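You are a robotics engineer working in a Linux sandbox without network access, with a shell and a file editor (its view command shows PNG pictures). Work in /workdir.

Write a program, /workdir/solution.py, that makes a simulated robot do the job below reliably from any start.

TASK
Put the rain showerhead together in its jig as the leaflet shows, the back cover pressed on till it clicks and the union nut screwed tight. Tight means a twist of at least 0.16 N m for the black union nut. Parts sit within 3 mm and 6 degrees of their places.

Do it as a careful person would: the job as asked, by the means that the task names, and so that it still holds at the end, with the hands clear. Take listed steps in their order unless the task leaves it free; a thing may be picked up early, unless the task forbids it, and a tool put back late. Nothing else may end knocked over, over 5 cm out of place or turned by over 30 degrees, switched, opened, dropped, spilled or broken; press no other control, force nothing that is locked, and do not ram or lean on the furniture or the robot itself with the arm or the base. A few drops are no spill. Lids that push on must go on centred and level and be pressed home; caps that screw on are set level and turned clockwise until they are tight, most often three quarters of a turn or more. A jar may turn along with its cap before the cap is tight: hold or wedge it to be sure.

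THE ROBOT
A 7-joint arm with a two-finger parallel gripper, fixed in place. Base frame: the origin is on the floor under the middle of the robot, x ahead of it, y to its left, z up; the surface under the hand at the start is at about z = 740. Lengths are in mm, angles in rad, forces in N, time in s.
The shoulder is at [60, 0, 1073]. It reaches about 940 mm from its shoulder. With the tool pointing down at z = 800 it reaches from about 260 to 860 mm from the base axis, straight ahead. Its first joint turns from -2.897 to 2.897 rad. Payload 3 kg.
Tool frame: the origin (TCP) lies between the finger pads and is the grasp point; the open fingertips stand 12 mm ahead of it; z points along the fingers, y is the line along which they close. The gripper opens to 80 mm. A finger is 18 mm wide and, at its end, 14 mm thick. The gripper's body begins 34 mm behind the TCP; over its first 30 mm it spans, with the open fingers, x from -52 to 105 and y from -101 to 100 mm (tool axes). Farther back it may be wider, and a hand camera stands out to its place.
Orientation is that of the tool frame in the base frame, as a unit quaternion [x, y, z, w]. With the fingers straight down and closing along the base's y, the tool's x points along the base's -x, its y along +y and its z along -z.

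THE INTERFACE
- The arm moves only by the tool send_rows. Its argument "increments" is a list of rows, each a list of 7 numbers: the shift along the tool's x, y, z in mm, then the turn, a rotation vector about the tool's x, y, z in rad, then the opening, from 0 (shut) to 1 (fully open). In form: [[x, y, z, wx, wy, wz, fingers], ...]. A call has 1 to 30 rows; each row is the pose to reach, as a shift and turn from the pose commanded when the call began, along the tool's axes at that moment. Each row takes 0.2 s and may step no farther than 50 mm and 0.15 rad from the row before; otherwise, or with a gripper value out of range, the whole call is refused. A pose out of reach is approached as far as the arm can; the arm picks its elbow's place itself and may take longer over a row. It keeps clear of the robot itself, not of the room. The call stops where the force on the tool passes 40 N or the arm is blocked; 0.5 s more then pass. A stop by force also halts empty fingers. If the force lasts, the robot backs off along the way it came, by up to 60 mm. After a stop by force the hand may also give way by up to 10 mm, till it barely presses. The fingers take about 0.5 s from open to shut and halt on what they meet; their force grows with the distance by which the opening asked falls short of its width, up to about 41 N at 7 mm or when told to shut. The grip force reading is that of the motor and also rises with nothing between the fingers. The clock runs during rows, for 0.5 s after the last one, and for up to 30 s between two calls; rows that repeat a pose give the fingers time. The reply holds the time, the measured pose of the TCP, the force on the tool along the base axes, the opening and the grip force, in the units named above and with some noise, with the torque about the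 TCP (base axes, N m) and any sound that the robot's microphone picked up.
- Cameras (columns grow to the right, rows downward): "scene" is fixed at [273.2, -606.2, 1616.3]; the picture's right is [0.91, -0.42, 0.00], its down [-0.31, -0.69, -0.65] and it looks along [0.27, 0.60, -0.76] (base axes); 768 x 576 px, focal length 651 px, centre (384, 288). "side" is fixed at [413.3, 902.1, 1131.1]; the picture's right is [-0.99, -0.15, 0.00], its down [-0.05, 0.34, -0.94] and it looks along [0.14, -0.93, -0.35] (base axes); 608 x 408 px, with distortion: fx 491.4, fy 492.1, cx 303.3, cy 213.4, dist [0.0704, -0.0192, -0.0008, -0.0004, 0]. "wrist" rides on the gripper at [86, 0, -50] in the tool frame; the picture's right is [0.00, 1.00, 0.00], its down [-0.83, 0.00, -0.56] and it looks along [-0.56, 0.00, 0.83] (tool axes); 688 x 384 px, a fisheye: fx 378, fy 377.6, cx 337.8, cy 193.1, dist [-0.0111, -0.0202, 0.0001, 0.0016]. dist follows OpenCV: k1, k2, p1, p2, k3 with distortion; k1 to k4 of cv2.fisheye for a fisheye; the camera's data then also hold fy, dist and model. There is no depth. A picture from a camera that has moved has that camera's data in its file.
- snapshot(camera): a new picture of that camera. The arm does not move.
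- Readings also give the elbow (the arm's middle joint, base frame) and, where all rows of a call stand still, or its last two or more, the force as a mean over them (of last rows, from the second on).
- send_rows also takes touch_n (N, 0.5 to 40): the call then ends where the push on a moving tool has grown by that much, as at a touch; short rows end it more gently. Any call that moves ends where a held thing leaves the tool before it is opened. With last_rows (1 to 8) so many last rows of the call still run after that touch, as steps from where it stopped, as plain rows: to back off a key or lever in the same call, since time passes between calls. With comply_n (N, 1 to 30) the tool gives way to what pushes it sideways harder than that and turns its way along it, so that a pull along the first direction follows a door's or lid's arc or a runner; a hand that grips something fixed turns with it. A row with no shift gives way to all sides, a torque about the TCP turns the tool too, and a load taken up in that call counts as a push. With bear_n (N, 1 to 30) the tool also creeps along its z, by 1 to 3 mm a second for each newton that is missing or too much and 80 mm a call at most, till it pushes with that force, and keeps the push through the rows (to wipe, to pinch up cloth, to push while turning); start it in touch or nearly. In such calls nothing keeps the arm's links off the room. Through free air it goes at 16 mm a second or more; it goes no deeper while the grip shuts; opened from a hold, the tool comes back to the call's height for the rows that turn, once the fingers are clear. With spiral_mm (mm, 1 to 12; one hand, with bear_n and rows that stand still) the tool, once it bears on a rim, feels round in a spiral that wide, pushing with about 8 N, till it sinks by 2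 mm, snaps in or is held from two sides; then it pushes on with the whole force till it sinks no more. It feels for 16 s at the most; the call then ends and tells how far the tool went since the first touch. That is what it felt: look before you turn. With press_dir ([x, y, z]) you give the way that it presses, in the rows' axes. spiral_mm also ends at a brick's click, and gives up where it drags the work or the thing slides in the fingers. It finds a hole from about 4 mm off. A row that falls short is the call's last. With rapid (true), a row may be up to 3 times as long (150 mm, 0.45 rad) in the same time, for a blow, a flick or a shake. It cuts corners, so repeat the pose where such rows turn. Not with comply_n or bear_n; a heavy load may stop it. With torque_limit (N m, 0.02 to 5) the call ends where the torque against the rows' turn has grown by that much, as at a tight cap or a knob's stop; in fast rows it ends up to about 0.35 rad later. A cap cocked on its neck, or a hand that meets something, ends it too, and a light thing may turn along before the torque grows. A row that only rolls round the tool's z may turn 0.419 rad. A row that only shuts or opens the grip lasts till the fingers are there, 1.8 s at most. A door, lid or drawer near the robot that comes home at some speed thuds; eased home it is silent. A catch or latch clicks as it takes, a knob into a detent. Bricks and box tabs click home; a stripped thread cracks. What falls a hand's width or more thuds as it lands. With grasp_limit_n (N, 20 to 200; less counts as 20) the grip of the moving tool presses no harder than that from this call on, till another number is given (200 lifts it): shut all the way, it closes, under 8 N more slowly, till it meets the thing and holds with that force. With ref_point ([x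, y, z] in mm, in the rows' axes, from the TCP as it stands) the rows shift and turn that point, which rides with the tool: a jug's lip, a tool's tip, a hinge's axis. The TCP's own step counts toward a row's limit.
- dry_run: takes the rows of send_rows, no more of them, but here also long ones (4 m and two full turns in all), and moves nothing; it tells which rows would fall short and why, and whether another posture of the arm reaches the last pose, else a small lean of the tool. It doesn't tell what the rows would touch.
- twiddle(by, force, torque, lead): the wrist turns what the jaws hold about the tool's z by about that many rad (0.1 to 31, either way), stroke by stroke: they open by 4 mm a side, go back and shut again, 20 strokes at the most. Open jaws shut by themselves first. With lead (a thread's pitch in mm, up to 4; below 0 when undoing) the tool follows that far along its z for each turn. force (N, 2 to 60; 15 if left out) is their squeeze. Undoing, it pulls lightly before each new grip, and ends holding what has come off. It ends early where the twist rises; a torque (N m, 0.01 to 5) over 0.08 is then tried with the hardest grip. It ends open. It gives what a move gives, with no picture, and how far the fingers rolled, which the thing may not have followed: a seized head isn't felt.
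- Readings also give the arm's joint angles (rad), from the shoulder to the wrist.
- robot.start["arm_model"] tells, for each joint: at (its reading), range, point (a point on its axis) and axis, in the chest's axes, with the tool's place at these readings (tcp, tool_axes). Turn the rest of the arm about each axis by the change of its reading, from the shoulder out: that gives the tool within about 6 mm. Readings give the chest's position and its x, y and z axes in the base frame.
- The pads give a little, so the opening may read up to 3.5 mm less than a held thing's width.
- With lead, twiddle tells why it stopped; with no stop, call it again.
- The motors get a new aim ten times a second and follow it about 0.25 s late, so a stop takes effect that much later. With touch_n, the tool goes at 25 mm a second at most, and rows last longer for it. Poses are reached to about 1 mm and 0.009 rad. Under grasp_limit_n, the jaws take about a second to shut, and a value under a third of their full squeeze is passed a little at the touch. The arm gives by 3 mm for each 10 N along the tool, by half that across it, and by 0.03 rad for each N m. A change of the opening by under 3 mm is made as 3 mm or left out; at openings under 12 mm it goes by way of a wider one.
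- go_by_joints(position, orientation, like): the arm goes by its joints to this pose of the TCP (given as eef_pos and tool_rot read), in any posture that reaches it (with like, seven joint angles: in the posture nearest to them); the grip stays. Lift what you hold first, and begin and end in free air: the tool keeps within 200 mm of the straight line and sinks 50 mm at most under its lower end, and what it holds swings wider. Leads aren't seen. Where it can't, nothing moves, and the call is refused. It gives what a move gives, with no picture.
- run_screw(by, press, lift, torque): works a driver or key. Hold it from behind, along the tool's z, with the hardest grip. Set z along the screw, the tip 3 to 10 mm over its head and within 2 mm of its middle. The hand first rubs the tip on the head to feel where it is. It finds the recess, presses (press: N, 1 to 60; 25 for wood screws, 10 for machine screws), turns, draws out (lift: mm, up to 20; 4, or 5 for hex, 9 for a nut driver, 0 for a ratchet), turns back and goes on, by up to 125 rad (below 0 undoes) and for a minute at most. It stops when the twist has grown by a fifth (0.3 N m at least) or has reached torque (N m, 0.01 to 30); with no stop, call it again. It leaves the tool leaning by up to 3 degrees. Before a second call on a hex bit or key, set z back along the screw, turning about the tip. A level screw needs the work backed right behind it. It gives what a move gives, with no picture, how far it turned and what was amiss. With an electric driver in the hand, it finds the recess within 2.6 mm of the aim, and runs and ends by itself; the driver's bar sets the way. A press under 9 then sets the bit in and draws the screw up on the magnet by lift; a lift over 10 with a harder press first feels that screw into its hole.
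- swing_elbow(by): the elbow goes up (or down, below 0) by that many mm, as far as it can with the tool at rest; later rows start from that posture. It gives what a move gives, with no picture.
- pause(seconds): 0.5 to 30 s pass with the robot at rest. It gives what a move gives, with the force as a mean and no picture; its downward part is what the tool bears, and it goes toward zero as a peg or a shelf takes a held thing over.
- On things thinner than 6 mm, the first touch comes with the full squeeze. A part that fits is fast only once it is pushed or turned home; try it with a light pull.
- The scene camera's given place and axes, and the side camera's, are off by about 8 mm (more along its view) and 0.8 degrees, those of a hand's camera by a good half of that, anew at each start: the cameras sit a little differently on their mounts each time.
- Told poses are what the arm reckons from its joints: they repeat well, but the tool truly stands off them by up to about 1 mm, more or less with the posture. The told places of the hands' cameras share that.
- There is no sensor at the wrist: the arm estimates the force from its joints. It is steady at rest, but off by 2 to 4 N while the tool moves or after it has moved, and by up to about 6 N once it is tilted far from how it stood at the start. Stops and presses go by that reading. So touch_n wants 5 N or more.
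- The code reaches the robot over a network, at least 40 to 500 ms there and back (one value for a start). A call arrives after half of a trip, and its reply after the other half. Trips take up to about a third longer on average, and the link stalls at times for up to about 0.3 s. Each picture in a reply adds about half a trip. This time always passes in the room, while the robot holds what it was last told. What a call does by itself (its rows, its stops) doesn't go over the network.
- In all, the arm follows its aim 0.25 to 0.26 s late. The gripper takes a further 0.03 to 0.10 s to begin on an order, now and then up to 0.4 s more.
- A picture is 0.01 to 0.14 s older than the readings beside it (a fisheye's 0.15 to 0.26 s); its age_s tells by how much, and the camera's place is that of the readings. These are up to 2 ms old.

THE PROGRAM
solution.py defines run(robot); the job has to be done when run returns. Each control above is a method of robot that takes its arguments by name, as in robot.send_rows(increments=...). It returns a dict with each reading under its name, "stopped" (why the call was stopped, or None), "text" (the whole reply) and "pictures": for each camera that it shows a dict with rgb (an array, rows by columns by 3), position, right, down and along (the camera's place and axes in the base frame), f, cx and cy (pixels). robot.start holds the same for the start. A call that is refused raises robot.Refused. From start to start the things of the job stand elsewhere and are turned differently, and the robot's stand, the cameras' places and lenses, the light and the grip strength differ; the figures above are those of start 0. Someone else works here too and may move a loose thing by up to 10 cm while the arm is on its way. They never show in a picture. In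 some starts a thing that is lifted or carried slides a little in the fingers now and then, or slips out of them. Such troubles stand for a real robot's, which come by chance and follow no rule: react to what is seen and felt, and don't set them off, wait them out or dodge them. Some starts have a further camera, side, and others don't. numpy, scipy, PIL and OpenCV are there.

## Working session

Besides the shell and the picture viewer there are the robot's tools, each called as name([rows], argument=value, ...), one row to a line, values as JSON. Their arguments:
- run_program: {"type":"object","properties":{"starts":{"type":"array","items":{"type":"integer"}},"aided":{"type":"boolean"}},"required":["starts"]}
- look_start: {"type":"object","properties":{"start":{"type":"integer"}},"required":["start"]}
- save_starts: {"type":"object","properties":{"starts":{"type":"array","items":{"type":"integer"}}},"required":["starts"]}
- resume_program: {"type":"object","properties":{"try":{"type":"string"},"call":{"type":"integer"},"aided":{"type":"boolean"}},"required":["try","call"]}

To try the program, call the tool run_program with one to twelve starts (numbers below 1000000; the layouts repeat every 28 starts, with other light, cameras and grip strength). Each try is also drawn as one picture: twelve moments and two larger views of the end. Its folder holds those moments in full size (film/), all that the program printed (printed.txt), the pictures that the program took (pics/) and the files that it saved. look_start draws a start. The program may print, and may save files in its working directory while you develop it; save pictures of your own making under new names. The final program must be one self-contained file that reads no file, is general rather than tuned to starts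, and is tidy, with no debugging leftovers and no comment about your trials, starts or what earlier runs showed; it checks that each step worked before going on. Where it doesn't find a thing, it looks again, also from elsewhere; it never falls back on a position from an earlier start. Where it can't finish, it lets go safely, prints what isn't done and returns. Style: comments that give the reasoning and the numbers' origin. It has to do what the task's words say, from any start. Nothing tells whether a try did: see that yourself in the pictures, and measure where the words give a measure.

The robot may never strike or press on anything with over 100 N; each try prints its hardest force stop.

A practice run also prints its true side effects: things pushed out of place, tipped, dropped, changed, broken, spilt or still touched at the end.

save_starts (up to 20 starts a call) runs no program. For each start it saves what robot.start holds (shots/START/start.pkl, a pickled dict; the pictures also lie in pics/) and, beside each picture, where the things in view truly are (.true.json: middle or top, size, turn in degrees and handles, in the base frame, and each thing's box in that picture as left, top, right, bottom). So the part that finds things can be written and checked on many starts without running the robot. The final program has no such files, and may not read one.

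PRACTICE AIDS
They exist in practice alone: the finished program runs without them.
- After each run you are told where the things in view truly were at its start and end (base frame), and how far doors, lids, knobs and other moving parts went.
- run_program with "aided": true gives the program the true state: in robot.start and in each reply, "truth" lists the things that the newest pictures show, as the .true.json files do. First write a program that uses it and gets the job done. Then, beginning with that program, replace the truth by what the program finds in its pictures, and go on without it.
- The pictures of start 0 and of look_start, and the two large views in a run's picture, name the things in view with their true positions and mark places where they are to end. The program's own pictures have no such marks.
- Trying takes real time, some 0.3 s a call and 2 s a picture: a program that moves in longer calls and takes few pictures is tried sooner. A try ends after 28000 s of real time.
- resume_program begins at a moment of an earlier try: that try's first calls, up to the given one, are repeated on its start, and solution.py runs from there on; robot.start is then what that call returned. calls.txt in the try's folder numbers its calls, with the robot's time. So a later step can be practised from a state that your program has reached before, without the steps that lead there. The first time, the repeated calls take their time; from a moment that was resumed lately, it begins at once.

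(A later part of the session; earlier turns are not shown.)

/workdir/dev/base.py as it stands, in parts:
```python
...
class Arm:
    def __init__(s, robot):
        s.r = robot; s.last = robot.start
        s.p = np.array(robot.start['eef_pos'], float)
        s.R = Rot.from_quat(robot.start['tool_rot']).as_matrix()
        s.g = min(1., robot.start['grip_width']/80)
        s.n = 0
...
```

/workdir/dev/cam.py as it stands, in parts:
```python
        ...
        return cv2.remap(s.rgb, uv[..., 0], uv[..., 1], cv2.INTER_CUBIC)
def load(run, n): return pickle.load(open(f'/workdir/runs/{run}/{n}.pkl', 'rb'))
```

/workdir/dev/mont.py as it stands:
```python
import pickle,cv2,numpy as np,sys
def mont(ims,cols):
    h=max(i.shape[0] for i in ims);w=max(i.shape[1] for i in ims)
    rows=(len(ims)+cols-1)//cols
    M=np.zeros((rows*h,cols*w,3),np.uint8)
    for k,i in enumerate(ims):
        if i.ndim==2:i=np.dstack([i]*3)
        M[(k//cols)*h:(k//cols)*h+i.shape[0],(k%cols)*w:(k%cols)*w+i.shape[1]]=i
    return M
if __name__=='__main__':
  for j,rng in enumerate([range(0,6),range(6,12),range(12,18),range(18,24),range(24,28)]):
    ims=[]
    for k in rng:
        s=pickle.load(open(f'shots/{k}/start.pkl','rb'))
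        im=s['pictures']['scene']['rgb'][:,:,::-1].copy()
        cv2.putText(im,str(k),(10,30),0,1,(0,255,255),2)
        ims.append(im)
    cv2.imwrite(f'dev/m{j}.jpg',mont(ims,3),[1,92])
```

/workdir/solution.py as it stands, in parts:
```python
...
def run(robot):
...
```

View /workdir/dev/a.png

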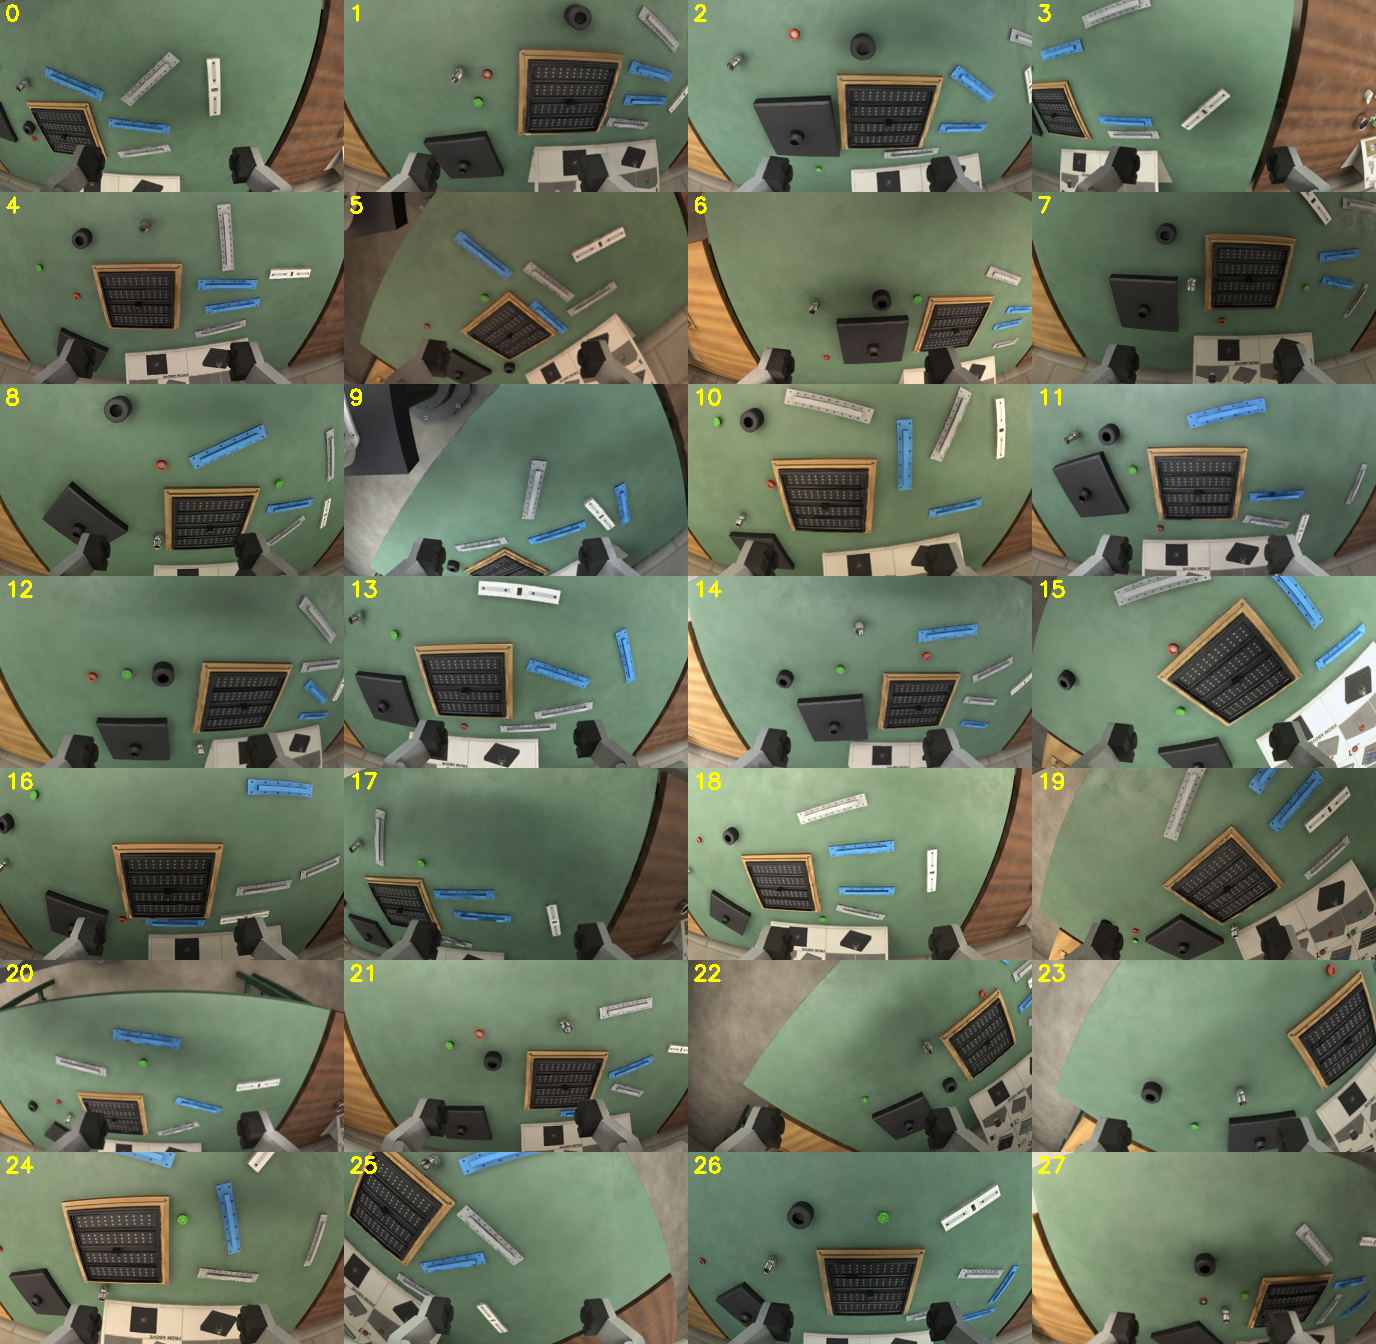

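```bash
cd /workdir; mkdir -p dev/src; cat > dev/src/a_head.py <<'E'
import itertools

import cv2
import numpy as np
from scipy.spatial import ConvexHull
from scipy.spatial.transform import Rotation

rad = np.radians
TABLE = 740.0                       # height of the table, from the task


# ---------------------------------------------------------------- poses (4 x 4, mm)

def pose(at=(0, 0, 0), turn=(0, 0, 0)):
    """Pose from a place and a rotation vector."""
    t = np.eye(4)
    t[:3, :3] = Rotation.from_rotvec(turn).as_matrix()
    t[:3, 3] = at
    return t


def upright(x, y, z, yaw=0.0):
    return pose((x, y, z), (0, 0, yaw))


def raised(t, dz):
    return pose((0, 0, dz)) @ t


def inv(t):
    return np.linalg.inv(t)


def apply(t, points):
    return np.asarray(points, float) @ t[:3, :3].T + t[:3, 3]


def six(t):
    """Place and rotation vector of a pose, in one row."""
    return np.r_[t[:3, 3], Rotation.from_matrix(t[:3, :3]).as_rotvec()]


def nudged(t, d):
    """A pose shifted and turned along its own axes."""
    return t @ pose(d[:3], d[3:])


def yaw_of(t):
    return np.arctan2(t[1, 0], t[0, 0])


def tilt_of(t):
    return np.arccos(np.clip(t[2, 2], -1, 1))


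def wrap(angle, period=2 * np.pi):
    return (angle + period / 2) % period - period / 2


def ramp(value, zero, one):
    """0 at `zero`, 1 at `one`, and straight between."""
    return np.clip((value - zero) / (one - zero), 0, 1)
E
cat > dev/src/b_shapes.py <<'E'


# ---------------------------------------------------------------- shapes

def block(*levels):
    """Corners of a convex block from levels (z, half length, half width)."""
    return np.array([(i * a, j * b, z) for z, a, b in levels for i in (-1, 1) for j in (-1, 1)], float)


def barrel(*levels):
    """Corners of a convex round body from levels (z, radius)."""
    angles = np.linspace(0, 2 * np.pi, 36, endpoint=False)
    return np.array([(r * np.cos(a), r * np.sin(a), z) for z, r in levels for a in angles])


def disc(x, y, z, radius, shade):
    """Rim of a round mark: rows of point, tangent and shade (1: lighter than round it, -1: darker)."""
    a = np.linspace(0, 2 * np.pi, max(8, int(4 * radius)), endpoint=False)
    one = np.ones_like(a)
    return np.c_[x + radius * np.cos(a), y + radius * np.sin(a), z * one,
                 -np.sin(a), np.cos(a), 0 * one, shade * one]


def faces_of(corners):
    return np.unique(ConvexHull(corners).equations.round(6), axis=0)


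class Shape:
    """Convex solids with flat marks on them, and points along all their edges to look for in a picture."""

    def __init__(self, solids=(), marks=(), spacing=2.0):
        self.solids = list(solids)
        self.faces = [faces_of(s) for s in solids]
        rows = [np.c_[m, np.tile([0, 0, 0, 1, 0, 0, 0, -1], (len(m), 1))] for m in marks]
        for corners in solids:
            hull = ConvexHull(corners)
            for i, (triangle, neighbours) in enumerate(zip(hull.simplices, hull.neighbors)):
                for k, j in enumerate(neighbours):
                    one, other = hull.equations[i], hull.equations[j]
                    if j < i or one[:3] @ other[:3] > 0.9999:
                        continue
                    a, b = corners[np.delete(triangle, k)]
                    length = np.linalg.norm(b - a)
                    n = max(1, round(length / spacing))
                    rows += [[np.r_[a + (b - a) * (m + 0.5) / n, (b - a) / length, 0, one, other]] for m in range(n)]
        rows = np.vstack(rows)
        self.points, self.tangents, self.shades = rows[:, :3], rows[:, 3:6], rows[:, 6]
        self.sides = rows[:, 7:11], rows[:, 11:]

    def outline(self, eye):
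        """Which points lie on a mark or on a solid's outline, and unhidden, as seen from `eye`."""
        one, other = (side @ np.r_[eye, 1] > 0 for side in self.sides)
        index = np.flatnonzero(one != other)
        for faces in self.faces:
            index = index[~hidden(self.points[index], eye, faces, -0.25)]
        return index


def hidden(points, eye, faces, grow):
    """Whether the lines from the points to the eye pass through a convex solid, grown by `grow` mm."""
    here = points @ faces[:, :3].T + faces[:, 3] - grow
    change = here - (faces[:, :3] @ eye + faces[:, 3] - grow)
    cross = here / np.where(np.abs(change) < 1e-9, 1e-9, change)
    enter = np.where(change > -1e-9, cross, 0).max(1, initial=0)
    leave = np.where(change > -1e-9, 1, cross).min(1, initial=1)
    return enter < leave
E
cat > dev/src/c_vision.py <<'E'


# ---------------------------------------------------------------- pictures

# The wrist camera's told seat in the tool frame; its columns are right, down and along.
CAMERA = np.array([[0, -0.8268, -0.5625, 86], [1, 0, 0, 0], [0, -0.5625, 0.8268, -50], [0, 0, 0, 1]])


def finger(opening, side):
    """What one finger hides: the pad, and the link that slants outward behind it (tool frame)."""
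    return np.array([(x, side * (opening / 2 + y), z) for x in (-9.5, 9.5)
                     for y, z in ((-0.5, 12.5), (14, 12.5), (-0.5, -40), (14, -40))]), \
        np.array([(x, side * (opening / 2 + y), z) for x in (-11, 11)
                  for y, z in ((10, -4), (15, -4), (10, -45), (42, -45))])


class View:
    """A picture with its camera, and the solids that stand in the way."""

    def __init__(self, picture, mount=np.eye(4), opening=None):
        self.rgb = picture["rgb"].astype(np.float32)
        self.told = np.eye(4)
        self.told[:3, :3] = Rotation.from_matrix(np.c_[picture["right"], picture["down"], picture["along"]]).as_matrix()
        self.told[:3, 3] = picture["position"]
        self.mount = mount              # how the camera truly sits against its told place
        self.focal = np.array([picture["f"], picture.get("fy", picture["f"])])
        self.centre = np.array([picture["cx"], picture["cy"]])
        self.fisheye = picture["dist"] if picture.get("model") == "fisheye" else None
        self.tool = self.told @ inv(CAMERA)
        self.blockers = []
        if opening is not None:
            for side in (-1, 1):
                self.blockers += [faces_of(apply(self.tool, s)) for s in finger(opening, side)]
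        self._slopes = {}

    @property
    def eye(self):
        return (self.told @ self.mount)[:3, 3]

    def block(self, shape, where):
        self.blockers += [faces @ inv(where) for faces in shape.faces]

    def project(self, points, mount=None):
        q = apply(inv(self.told @ (self.mount if mount is None else mount)), points)
        if self.fisheye is None:
            return q[..., :2] / np.maximum(q[..., 2:], 1e-6) * self.focal + self.centre
        radius = np.hypot(q[..., 0], q[..., 1]) + 1e-9
        angle = np.minimum(np.arctan2(radius, q[..., 2]), 1.4)
        bent = angle * np.polyval([*self.fisheye[::-1], 1], angle ** 2)
        return q[..., :2] * (bent / radius)[..., None] * self.focal + self.centre

    def sees(self, points, border=4):
        uv = self.project(points)
        seen = ((uv > border) & (uv < np.array(self.rgb.shape[1::-1]) - 1 - border)).all(-1)
        for faces in self.blockers:
            seen[seen] = ~hidden(points[seen], self.eye, faces, 0.7)
        return seen

    def slopes(self, blur):
        """Colour gradients (rows, columns, direction, colour) as parts of the local brightness."""
        if blur not in self._slopes:
            soft = cv2.GaussianBlur(self.rgb, (0, 0), blur)
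            scale = np.hypot(blur, 1) / 8 / (cv2.GaussianBlur(self.rgb.mean(2), (0, 0), 2 + blur) + 25)
            self._slopes[blur] = np.stack([cv2.Sobel(soft, -1, *d) * scale[..., None] for d in ((1, 0), (0, 1))], 2)
        return self._slopes[blur]


def sample(image, uv):
    """Bilinear values of an image at an array of pixel places; 0 outside it."""
    uv = uv.astype(np.float32)
    return cv2.remap(image, uv[..., 0], uv[..., 1], cv2.INTER_LINEAR)


def strength(slope, shades):
    """How strong an edge is, from the colour slope across it; a mark counts only with the right sign."""
    grey = slope.mean(-1)
    tint = np.linalg.norm(slope - grey[..., None], axis=-1)
    return np.where(shades == 0, np.hypot(grey, 1.5 * tint), np.maximum(grey * shades, 0))


class Edges:
    """The edge points of a shape that one view shows, and how they move in it with the shape's pose."""

    def __init__(self, view, shape, where):
        index = shape.outline(apply(inv(where), view.eye))
        index = index[view.sees(apply(where, shape.points[index]))]
        self.view, self.where = view, where
        self.points, self.shades = shape.points[index], shape.shades[index]
        self.uv = view.project(apply(where, self.points))
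        along = view.project(apply(where, self.points + 0.1 * shape.tangents[index])) - self.uv
        # Marks run anticlockwise seen from above, so that this normal points into them.
        self.normals = along[:, ::-1] * (1, -1) / (np.linalg.norm(along, axis=1, keepdims=True) + 1e-9)

    def motion(self, of_mount=False):
        """Pixels per mm and per rad (points, 2, 6) for a nudge of the shape, or of the camera's mount."""
        view, columns = self.view, []
        for d in np.eye(6) * 1e-4:
            if of_mount:
                columns.append(view.project(apply(self.where, self.points), nudged(view.mount, d)))
            else:
                columns.append(view.project(apply(nudged(self.where, d), self.points)))
        return (np.stack(columns, -1) - self.uv[..., None]) / 1e-4

    def offsets(self, reach):
        """For each point: how far along its normal the best edge nearby lies (pixels), and its strength."""
        steps = np.arange(-2 * reach - 1, 2 * reach + 1.01, 0.5)
        uv = self.uv[:, None] + steps[:, None] * self.normals[:, None]
        slopes = self.view.slopes(0.7)
        slope = sum(sample(np.ascontiguousarray(slopes[:, :, k]), uv) * self.normals[:, k, None, None] for k in (0, 1))
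        s = strength(slope, self.shades[:, None])
        before, middle, after = s[:, :-2], s[:, 1:-1], s[:, 2:]
        peaks = middle * ((middle >= before) & (middle > after))
        best = np.arange(len(s)), (peaks * np.exp(-0.5 * (steps[1:-1] / reach) ** 2)).argmax(1)
        fine = 0.25 * (before - after)[best] / np.minimum((before - 2 * middle + after)[best], -1e-6)
        return steps[1:-1][best] + np.clip(fine, -0.25, 0.25), peaks[best]


CLEAR_EDGE = 0.08       # strength of a plain edge; grain and soft shadows stay under a third of it


def search(view, shape, where, spread):
    """Rough pose: tries many nudges within about two spreads, on ever sharper edges."""
    edges = Edges(view, shape, where)
    if len(edges.uv) < 12:
        return where
    some = slice(None, None, 1 + len(edges.uv) // 300)
    uv, normals, shades, motion = edges.uv[some], edges.normals[some], edges.shades[some], edges.motion()[some]
    random = np.random.default_rng(0)
    best = np.zeros((1, 6))
    for blur, share, count in ((3, 1, 1500), (2, 0.3, 700), (1.2, 0.12, 500), (1.2, 0.05, 300)):
        tries = np.vstack([best, best[np.arange(count) % len(best)] + random.normal(size=(count, 6)) * spread * share])
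        places = uv + np.einsum("nij,kj->kni", motion, tries)
        slopes = view.slopes(blur)
        slope = sum(sample(np.ascontiguousarray(slopes[:, :, k]), places) * normals[:, k, None] for k in (0, 1))
        s = strength(slope, shades)
        score = (s / (s + CLEAR_EDGE)).mean(1) - 0.003 * ((tries / spread) ** 2).sum(1)
        best = tries[np.argsort(-score)[:20]]
    return nudged(where, best[0])


def refine(views, shape, where, guess, spread, calibrate=False):
    """Least squares on the edge offsets, held near `guess` by `spread`; with `calibrate` also for the mount.

    Returns the pose and the share of its edge points that the pictures bear out."""
    support = 0.0
    for reach in (3, 2, 1.5, 1, 1, 1):
        rows, misses, weights = [], [], []
        for view in views:
            edges = Edges(view, shape, where)
            if len(edges.uv) < 12:
                continue
            motion = np.dstack([edges.motion(), edges.motion(True)]) if calibrate else edges.motion()
            miss, s = edges.offsets(reach)
            rows.append(np.einsum("ni,nij->nj", edges.normals, motion))
            misses.append(miss)
            weights.append(ramp(s, CLEAR_EDGE / 4, CLEAR_EDGE))
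        if not rows:
            return where, 0.0
        rows, misses, weights = np.vstack(rows), np.concatenate(misses), np.concatenate(weights)
        support = np.mean((np.abs(misses) < 1.2) * ramp(weights, 0, 0.4))
        astray, firmness = six(inv(guess) @ where), 1 / np.square(spread)
        if calibrate:                   # the task gives about 5 mm and half a degree for the mount
            astray, firmness = np.r_[astray, six(views[0].mount)], np.r_[firmness, [5.0 ** -2] * 3, [0.01 ** -2] * 3]
        step = np.zeros(len(astray))
        for _ in range(4):
            w = weights / (1 + ((misses - rows @ step) / (0.5 * reach)) ** 2)
            step = np.linalg.solve(rows.T * w @ rows + np.diag(firmness), rows.T * w @ misses - firmness * astray)
        where = nudged(where, step[:6])
        if calibrate:
            mount = nudged(views[0].mount, step[6:])
            for view in views:
                view.mount = mount
    return where, support


def fit(view, shape, guess, spread):
    """Pose of a shape near `guess`; spread: how far off that may be along its own axes, in mm and degrees."""
    spread = np.r_[spread[:3], rad(spread[3:])] + 1e-4
    return refine([view], shape, search(view, shape, guess, spread), guess, spread)
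E
cat > dev/lib.py <<'E'
import sys,pickle,json,glob,os
for f in sorted(glob.glob('/workdir/dev/src/*.py')): exec(compile(open(f).read(),f,'exec'))
sys.path.insert(0,'/workdir/dev')
from mont import mont
np.set_printoptions(precision=2,suppress=True,linewidth=170)
def load(run, n): return pickle.load(open(f'/workdir/runs/{run}/{n}.pkl', 'rb'))
def vw(run,n,mount=np.eye(4)):
    d=load(run,n); v=View(d['pic'],mount,d['last']['grip_width']); v.truth=d['reply'].get('truth',[]); v.name=n; return v
def overlay(v,items,zoom=3,crop=True,gamma=.7,pad=15,size=None):
    im=(255*(v.rgb[:,:,::-1]/255.)**gamma).astype('uint8')
    E=[Edges(v,s,w) for s,w in items]
    uv=np.vstack([e.uv for e in E]) if E else np.zeros((0,2))
    x0=y0=0
    if crop and len(uv):
        x0,y0=np.maximum(uv.min(0)-pad,0).astype(int); x1,y1=(uv.max(0)+pad).astype(int); im=im[y0:y1,x0:x1]
    if size: zoom=min(size[0]/im.shape[1],size[1]/im.shape[0])
    im=cv2.resize(im,None,fx=zoom,fy=zoom,interpolation=cv2.INTER_CUBIC)
    for e in E:
        if len(e.uv)==0: continue
        m,s=e.offsets(1)
        for p,ok in zip(e.uv,(abs(m)<1.2)&(s>CLEAR_EDGE/3)):
            cv2.circle(im,tuple((((p-(x0,y0)+.5)*zoom-.5)*16).astype(int).tolist()),16,(0,255,255) if ok else (255,0,255),-1,cv2.LINE_AA,4)
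    cv2.putText(im,getattr(v,'name',''),(3,12),0,.45,(255,255,0),1)
    return im
def deg6(t):
    s=six(t); return np.r_[s[:3],np.degrees(s[3:])]
E
cat > dev/t1.py <<'E'
exec(open('/workdir/dev/lib.py').read())
import time
PLATE=Shape(marks=[disc(14*i,c+8*j,4,1.7,1) for c in(-63,-24,24,63) for j in(-1,0,1) for i in range(-5,6)])
for run,n,g in(('004_start24',15,upright(643,-94,750,np.pi/2)),('006_start8',5,None)):
    V=[vw(run,f'cal_{k:02d}') for k in range(n)]
    if g is None:
        t=[t for t in V[0].truth if 'face' in t['name']]; print(t)
        g=upright(*t[0]['centre'][:2],750,np.pi/2)
    t0=time.time();w,s=fit(V[0],PLATE,g,np.array([2.5,2.5,1,0,0,1]));print(deg6(w),s,time.time()-t0)
    for v in V:
        print(deg6(fit(v,PLATE,w,np.array([2,2,1,0,0,1]))[0]),end=' ');print(round(refine([v],PLATE,w,w,np.ones(6)*1e-4)[1],2))
    for it in range(2):
        t0=time.time();w,s=refine(V,PLATE,w,w,np.array([5,5,5,.003,.003,.1]),True);print(deg6(w),s,deg6(V[0].mount),time.time()-t0)
    np.save(f'dev/mount_{run[4:]}.npy',V[0].mount); np.save(f'dev/plate_{run[4:]}.npy',w)
print(np.load('dev/x24.npy'))
print(V[0].told, load(run,'cal_01')['pic']['down'].tolist() if hasattr(load(run,'cal_01')['pic']['down'],'tolist') else load(run,'cal_01')['pic']['down'])
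cv2.imwrite('dev/a.png',overlay(V[1],[(PLATE,w)],3))
E
python dev/t1.py
```

```text
Traceback (most recent call last):
  File "/workdir/dev/t1.py", line 9, in <module>
    t0=time.time();w,s=fit(V[0],PLATE,g,np.array([2.5,2.5,1,0,0,1]));print(deg6(w),s,time.time()-t0)
                       ~~~^^^^^^^^^^^^^^^^^^^^^^^^^^^^^^^^^^^^^^^^^^
  File "/workdir/dev/src/c_vision.py", line 179, in fit
    return refine([view], shape, search(view, shape, guess, spread), guess, spread)
  File "/workdir/dev/src/c_vision.py", line 153, in refine
    miss, s = edges.offsets(reach)
              ~~~~~~~~~~~~~^^^^^^^
  File "/workdir/dev/src/c_vision.py", line 115, in offsets
    return steps[1:-1][best] + np.clip(fine, -0.25, 0.25), peaks[best]
           ~~~~~~~~~~~^^^^^^
IndexError: too many indices for array: array is 1-dimensional, but 2 were indexed
```

```bash
cd /workdir; sed -i 's/return steps\[1:-1\]\[best\] + /return steps[1:-1][best[1]] + /' dev/src/c_vision.py; python dev/t1.py
```

```text
[642.97 -94.94 751.48  -0.     0.    90.17] 0.9943181818181818 0.3921687602996826
[642.97 -94.94 751.49  -0.     0.    90.17] 0.99
[643.9  -95.35 751.32  -0.    -0.    90.21] 0.68
[642.53 -94.59 751.33  -0.     0.    90.16] 0.88
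[642.52 -94.63 751.56  -0.     0.    90.17] 0.97
[642.71 -94.26 751.8   -0.     0.    90.2 ] 0.95
[643.01 -95.41 751.28  -0.     0.    90.17] 1.0
[642.44 -94.55 751.26  -0.    -0.    90.15] 0.62
[643.19 -94.48 751.42  -0.    -0.    90.14] 0.98
[643.15 -94.48 751.36  -0.    -0.    90.13] 1.0
[643.24 -93.9  751.43  -0.    -0.    90.19] 0.54
[643.16 -94.18 751.53  -0.    -0.    90.14] 0.84
[642.82 -94.3  751.93  -0.     0.    90.16] 0.89
[643.2  -94.34 751.49  -0.    -0.    90.16] 0.96
[642.97 -95.1  751.54  -0.     0.    90.14] 0.99
[642.73 -94.66 751.54  -0.     0.    90.16] 0.99
[642.84 -94.51 750.03   0.02   0.12  90.37] 0.9952776847265096 [-0.77  0.36  1.08  0.3   0.27 -0.14] 0.8679242134094238
[642.84 -94.51 750.03   0.02   0.12  90.37] 0.9952776855026575 [-0.77  0.36  1.08  0.3   0.27 -0.14] 0.7637720108032227
[{'name': 'shower face plate', 'centre': [643.0, -94.0, 764.0], 'size': [180.0, 180.0, 29.0], 'yaw': -90.0, 'tilt': 0, 'foot_top_z': [750.0, 779.0]}]
[648.99 -92.26 743.49  -0.    -0.    90.4 ] 0.9933712121212122 0.28319334983825684
[649.05 -92.26 743.39  -0.    -0.    90.41] 0.99
[645.46 -92.38 740.48  -0.    -0.    90.29] 0.07
[645.42 -87.63 743.31  -0.    -0.    90.47] 0.04
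[648.3  -89.1  743.44   0.    -0.    90.3 ] 0.12
[644.35 -97.09 743.69  -0.    -0.    90.37] 0.14
[647.05 -91.01 750.73  -0.08   0.01  91.08] 0.5544933045558946 [ 0.54  3.89 -7.91  0.34  0.19 -0.71] 0.2624385356903076
[647.05 -91.01 750.74  -0.1    0.02  91.1 ] 0.5537625083703314 [ 0.54  3.9  -7.92  0.34  0.19 -0.73] 0.25600290298461914
[ -0.62   0.24   1.74   0.     0.    -0.   642.84 -94.49 753.94   0.01  23.94  62.81   7.95  13.95]
[[ -0.     0.83   0.56 520.  ]
 [  1.     0.     0.   -94.  ]
 [  0.     0.56  -0.83 937.6 ]
 [  0.     0.     0.     1.  ]] [0.9974, -0.0013, 0.0716]
```

```bash
cd /workdir; ls runs/006_start8/pics | head -8; cat runs/006_start8/pics/00[12]*wrist.json | head -c 900; echo; head -c 1500 runs/006_start8/calls.txt; du -sh runs/*; df -h /workdir | tail -1; grep -m3 -i "stopped=" runs/006_start8/printed.txt | cut -c1-900; python - <<'E'
import pickle
d=pickle.load(open('/workdir/runs/006_start8/strip0_in.pkl','rb'));print(d['last']['text']);print(d['reply']['text'][:600])
E
```

```text
000_scene.json
000_scene.png
000_side.json
000_side.png
000_wrist.json
000_wrist.png
002_wrist.json
002_wrist.png
{"position": [520.0, -94.0, 937.6], "right": [-0.0003, 1.0, 0.0003], "down": [0.8277, 0.0, 0.5612], "along": [0.5612, 0.0004, -0.8277], "f": 378.0, "cx": 337.8, "cy": 193.1, "fy": 377.6, "dist": [-0.0111, -0.0202, 0.0001, 0.0016], "model": "fisheye", "age_s": 0.247}
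1 2.4 s send_rows
2 2.4 s snapshot
3 4.4 s send_rows
4 4.5 s snapshot
5 8.1 s send_rows
6 8.2 s snapshot
7 14.2 s send_rows
8 14.2 s snapshot
9 17.4 s send_rows
10 17.5 s snapshot
11 22.3 s send_rows
12 22.4 s snapshot
13 23.8 s send_rows
14 23.8 s snapshot
15 24.6 s send_rows
16 25.6 s send_rows
17 27.0 s send_rows
18 27.0 s snapshot
19 28.4 s send_rows
20 28.5 s snapshot
21 31.3 s send_rows
22 32.9 s send_rows
23 32.9 s snapshot
24 35.8 s send_rows
25 37.0 s send_rows
26 37.0 s snapshot
27 38.2 s send_rows
28 39.6 s send_rows
29 39.6 s snapshot
30 42.1 s send_rows
31 42.1 s snapshot
32 43.5 s send_rows
33 43.6 s snapshot
34 44.4 s send_rows
35 45.3 s send_rows
36 46.7 s send_rows
37 46.8 s snapshot
38 48.2 s send_rows
39 48.2 s snapshot
40 50.0 s send_rows
41 51.6 s send_rows
42 51.7 s snapshot
43 54.6 s send_rows
44 55.8 s send_rows
45 55.8 s snapshot
46 56.8 s send_rows
47 58.2 s send_rows
48 58.2 s snapshot
49 60.4 s send_rows
50 60.5 s snapshot
51 61.9 s send_rows
52 61.9 s snapshot
53 62.7 s send_rows
54 63.7 s send_rows
55 65.1 s send_rows
56 65.1 s snapshot
57 66.5 s send_rows
58 66.6 s snapshot
59 68.4 s send_rows
60 70.0 s send_rows
61 70.0 s snapshot
62 72.4 s send_rows
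63 73.6 s send_rows
64 73.6 s snapshot
65 74.6 s send_rows
66 76.0 s send_rows
67 76.0 s snapshot
68 80.6 s send_rows
69 80.7 s snapshot
70 82.1 s send_rows
71 82.2 s snapshot
72 83.0 s send_rows
73 83.9 s send_rows
74 85.3 s send_rows
75 85.3 s snapshot
76 86.8 s send_rows
77 86.8 s snapshot
78 9130M	runs/003_start24
57M	runs/004_start24
52M	runs/005_start8
61M	runs/006_start8
38M	runs/007_start8
15M	runs/008_start8
5.2M	runs/009_start8
8.2M	runs/010_start8
15M	runs/011_start8
/dev/vda        252G  1.8G   80G   3% /
GO [706.  -94.  769.5] -> stopped=stopped in row 10: the force on the tool changed by as much as was asked; the commanded pose now lies on the row's line, as far along as the tool got time=35.8 eef_pos=[706.8, -93.8, 772.7] tool_rot=[-0.706, 0.708, 0.0, 0.002] ft_force=[-0.9, 0.4, 1.2] moment=[-0.18, -0.22, 0.07] grip_width=8.8 grip_force=37.0
GO [667.  -94.  769.5] -> stopped=stopped in row 10: the force on the tool changed by as much as was asked; the commanded pose now lies on the row's line, as far along as the tool got time=54.6 eef_pos=[667.2, -94.6, 772.7] tool_rot=[0.709, -0.705, -0.001, 0.003] ft_force=[-1.6, 0.7, 0.9] moment=[-0.27, -0.24, 0.21] grip_width=8.8 grip_force=37.5
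GO [619.  -94.  769.5] -> stopped=stopped in row 9: the force on the tool changed by as much as was asked; the commanded pose now lies on the row's line, as far along as the tool got time=72.4 eef_pos=[618.4, -93.8, 774.7] tool_rot=[-0.705, 0.709, 0.0, 0.001] ft_force=[-2.0, 0.9, -0.2] moment=[0.02, -0.17, 0.2] grip_width=8.8 grip_force=37.0
time: 37.0
eef_pos: [706.8, -93.8, 772.7]
tool_rot: [-0.706, 0.708, 0.0, 0.002]
ft_force: [-1.1, 0.2, 0.6]
mean force: [-1.18, 0.26, 1.11]
moment: [-0.13, -0.21, 0.05]
grip_width: 8.8
grip_force: 36.9
joint angles: [-0.218, 0.757, 0.077, 1.773, -0.086, 0.609, -1.662]
elbow: [332.0, -54.0, 1246.2]
joints allow a turn about the tool's z of: [4.363, -2.443]
chest position: [-0.0, 0.0, 1073.1]
chest axes: [[1.0, 0.0, 0.0], [0.0, 1.0, 0.0], [0.0, 0.0, 1.0]]
taken
```

```bash
cd /workdir; cat > dev/t2.py <<'E'
exec(open('/workdir/dev/lib.py').read())
def colours(rgb):
    logs=np.log(cv2.GaussianBlur(rgb,(0,0),.7)+6); r,g,b=logs.transpose(2,0,1)
    green=g-(r+b)/2; warm=r-b; light=logs.mean(2)
    guess=(green>.1)&(green<.32)&(abs(warm-.05)<.3)
    warm=warm-np.median(warm[guess])
    t=(ramp(green,.07,.13)*ramp(green,.42,.32)*ramp(abs(warm),.35,.2)).astype('f4')
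    lev=(cv2.blur(light*t,(61,61))+1e-3*np.median(light[guess]))/(cv2.blur(t,(61,61))+1e-3)
    return green,warm,light-lev,t
S={};ims=[]
for k in range(28):
    s=pickle.load(open(f'shots/{k}/start.pkl','rb')); v=View(s['pictures']['wrist'],opening=80)
    g,w,l,t=colours(v.rgb)
    for th in json.load(open(f'shots/{k}/pics/000_wrist.true.json'))['things']:
        x0,y0,x1,y1=th['box']; m=np.zeros(g.shape,bool); m[max(y0,0):y1,max(x0,0):x1]=1; m&=cv2.erode((t<.3).astype('u1'),np.ones((3,3)))>0
        if m.sum()>20 and v.sees(np.array([th['centre']]),30)[0]: S.setdefault(th['name'],[]).append([np.median(a[m]) for a in(g,w,l)])
    if k in(5,6,9,18,22,27): ims+=[v.rgb[:,:,::-1].astype('u1'),(np.clip(g*600+80,0,255)).astype('u1'),(t*255).astype('u1')]
for n,a in S.items(): print(n,len(a),np.percentile(a,[0,10,50,90,100],axis=0).T.round(2).tolist())
cv2.imwrite('dev/a.png',cv2.resize(mont(ims,3),None,fx=.7,fy=.7,interpolation=cv2.INTER_AREA))
E
python dev/t2.py
```

```text
Traceback (most recent call last):
  File "/workdir/dev/t2.py", line 15, in <module>
    x0,y0,x1,y1=th['box']; m=np.zeros(g.shape,bool); m[max(y0,0):y1,max(x0,0):x1]=1; m&=cv2.erode((t<.3).astype('u1'),np.ones((3,3)))>0
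                ~~^^^^^^^
KeyError: 'box'
```

View /workdir/dev/a.png

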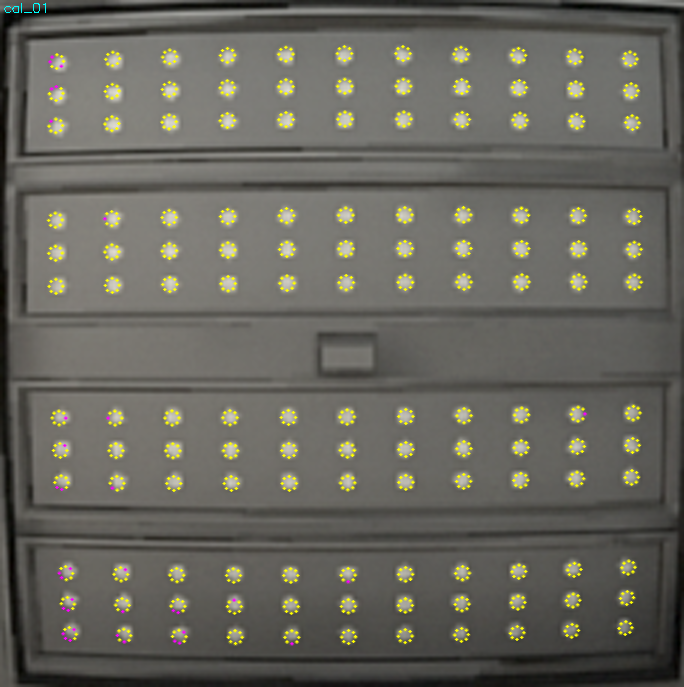

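```bash
cd /workdir; sed -i "s/        x0,y0,x1,y1=th\['box'\]/        if 'box' not in th: continue\n        x0,y0,x1,y1=th['box']/" dev/t2.py; python dev/t2.py
```

```text
grey nozzle strip 45 [[-0.01, 0.0, 0.02, 0.03, 0.05], [-0.02, 0.0, 0.01, 0.03, 0.05], [0.06, 0.19, 0.29, 0.37, 0.5]]
blue nozzle strip 47 [[0.06, 0.08, 0.1, 0.12, 0.13], [-0.88, -0.86, -0.83, -0.78, 0.01], [-0.11, 0.0, 0.1, 0.18, 0.22]]
white water spreader 15 [[0.0, 0.01, 0.03, 0.04, 0.04], [-0.05, -0.02, 0.05, 0.1, 0.1], [0.34, 0.62, 0.72, 0.77, 0.86]]
red strainer washer 20 [[-0.22, -0.21, -0.18, -0.14, -0.09], [0.55, 0.66, 0.86, 0.97, 1.03], [-0.47, -0.33, -0.23, -0.1, -0.08]]
chrome ball joint 18 [[0.01, 0.02, 0.03, 0.03, 0.04], [-0.01, 0.02, 0.05, 0.08, 0.1], [-0.29, -0.08, 0.15, 0.54, 0.59]]
black union nut 20 [[-0.02, -0.0, 0.01, 0.02, 0.02], [0.03, 0.03, 0.04, 0.05, 0.06], [-0.77, -0.65, -0.31, -0.13, -0.02]]
green flow limiter 24 [[0.61, 0.63, 0.69, 0.74, 0.78], [0.21, 0.24, 0.27, 0.29, 0.32], [-0.18, -0.1, -0.07, -0.01, 0.08]]
shower back cover 16 [[-0.02, -0.01, 0.01, 0.03, 0.03], [0.02, 0.03, 0.04, 0.05, 0.06], [-0.55, -0.45, -0.36, -0.21, 0.01]]
shower face plate 18 [[-0.02, -0.01, 0.01, 0.03, 0.03], [0.03, 0.03, 0.04, 0.05, 0.06], [-0.77, -0.75, -0.69, -0.42, -0.09]]
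```

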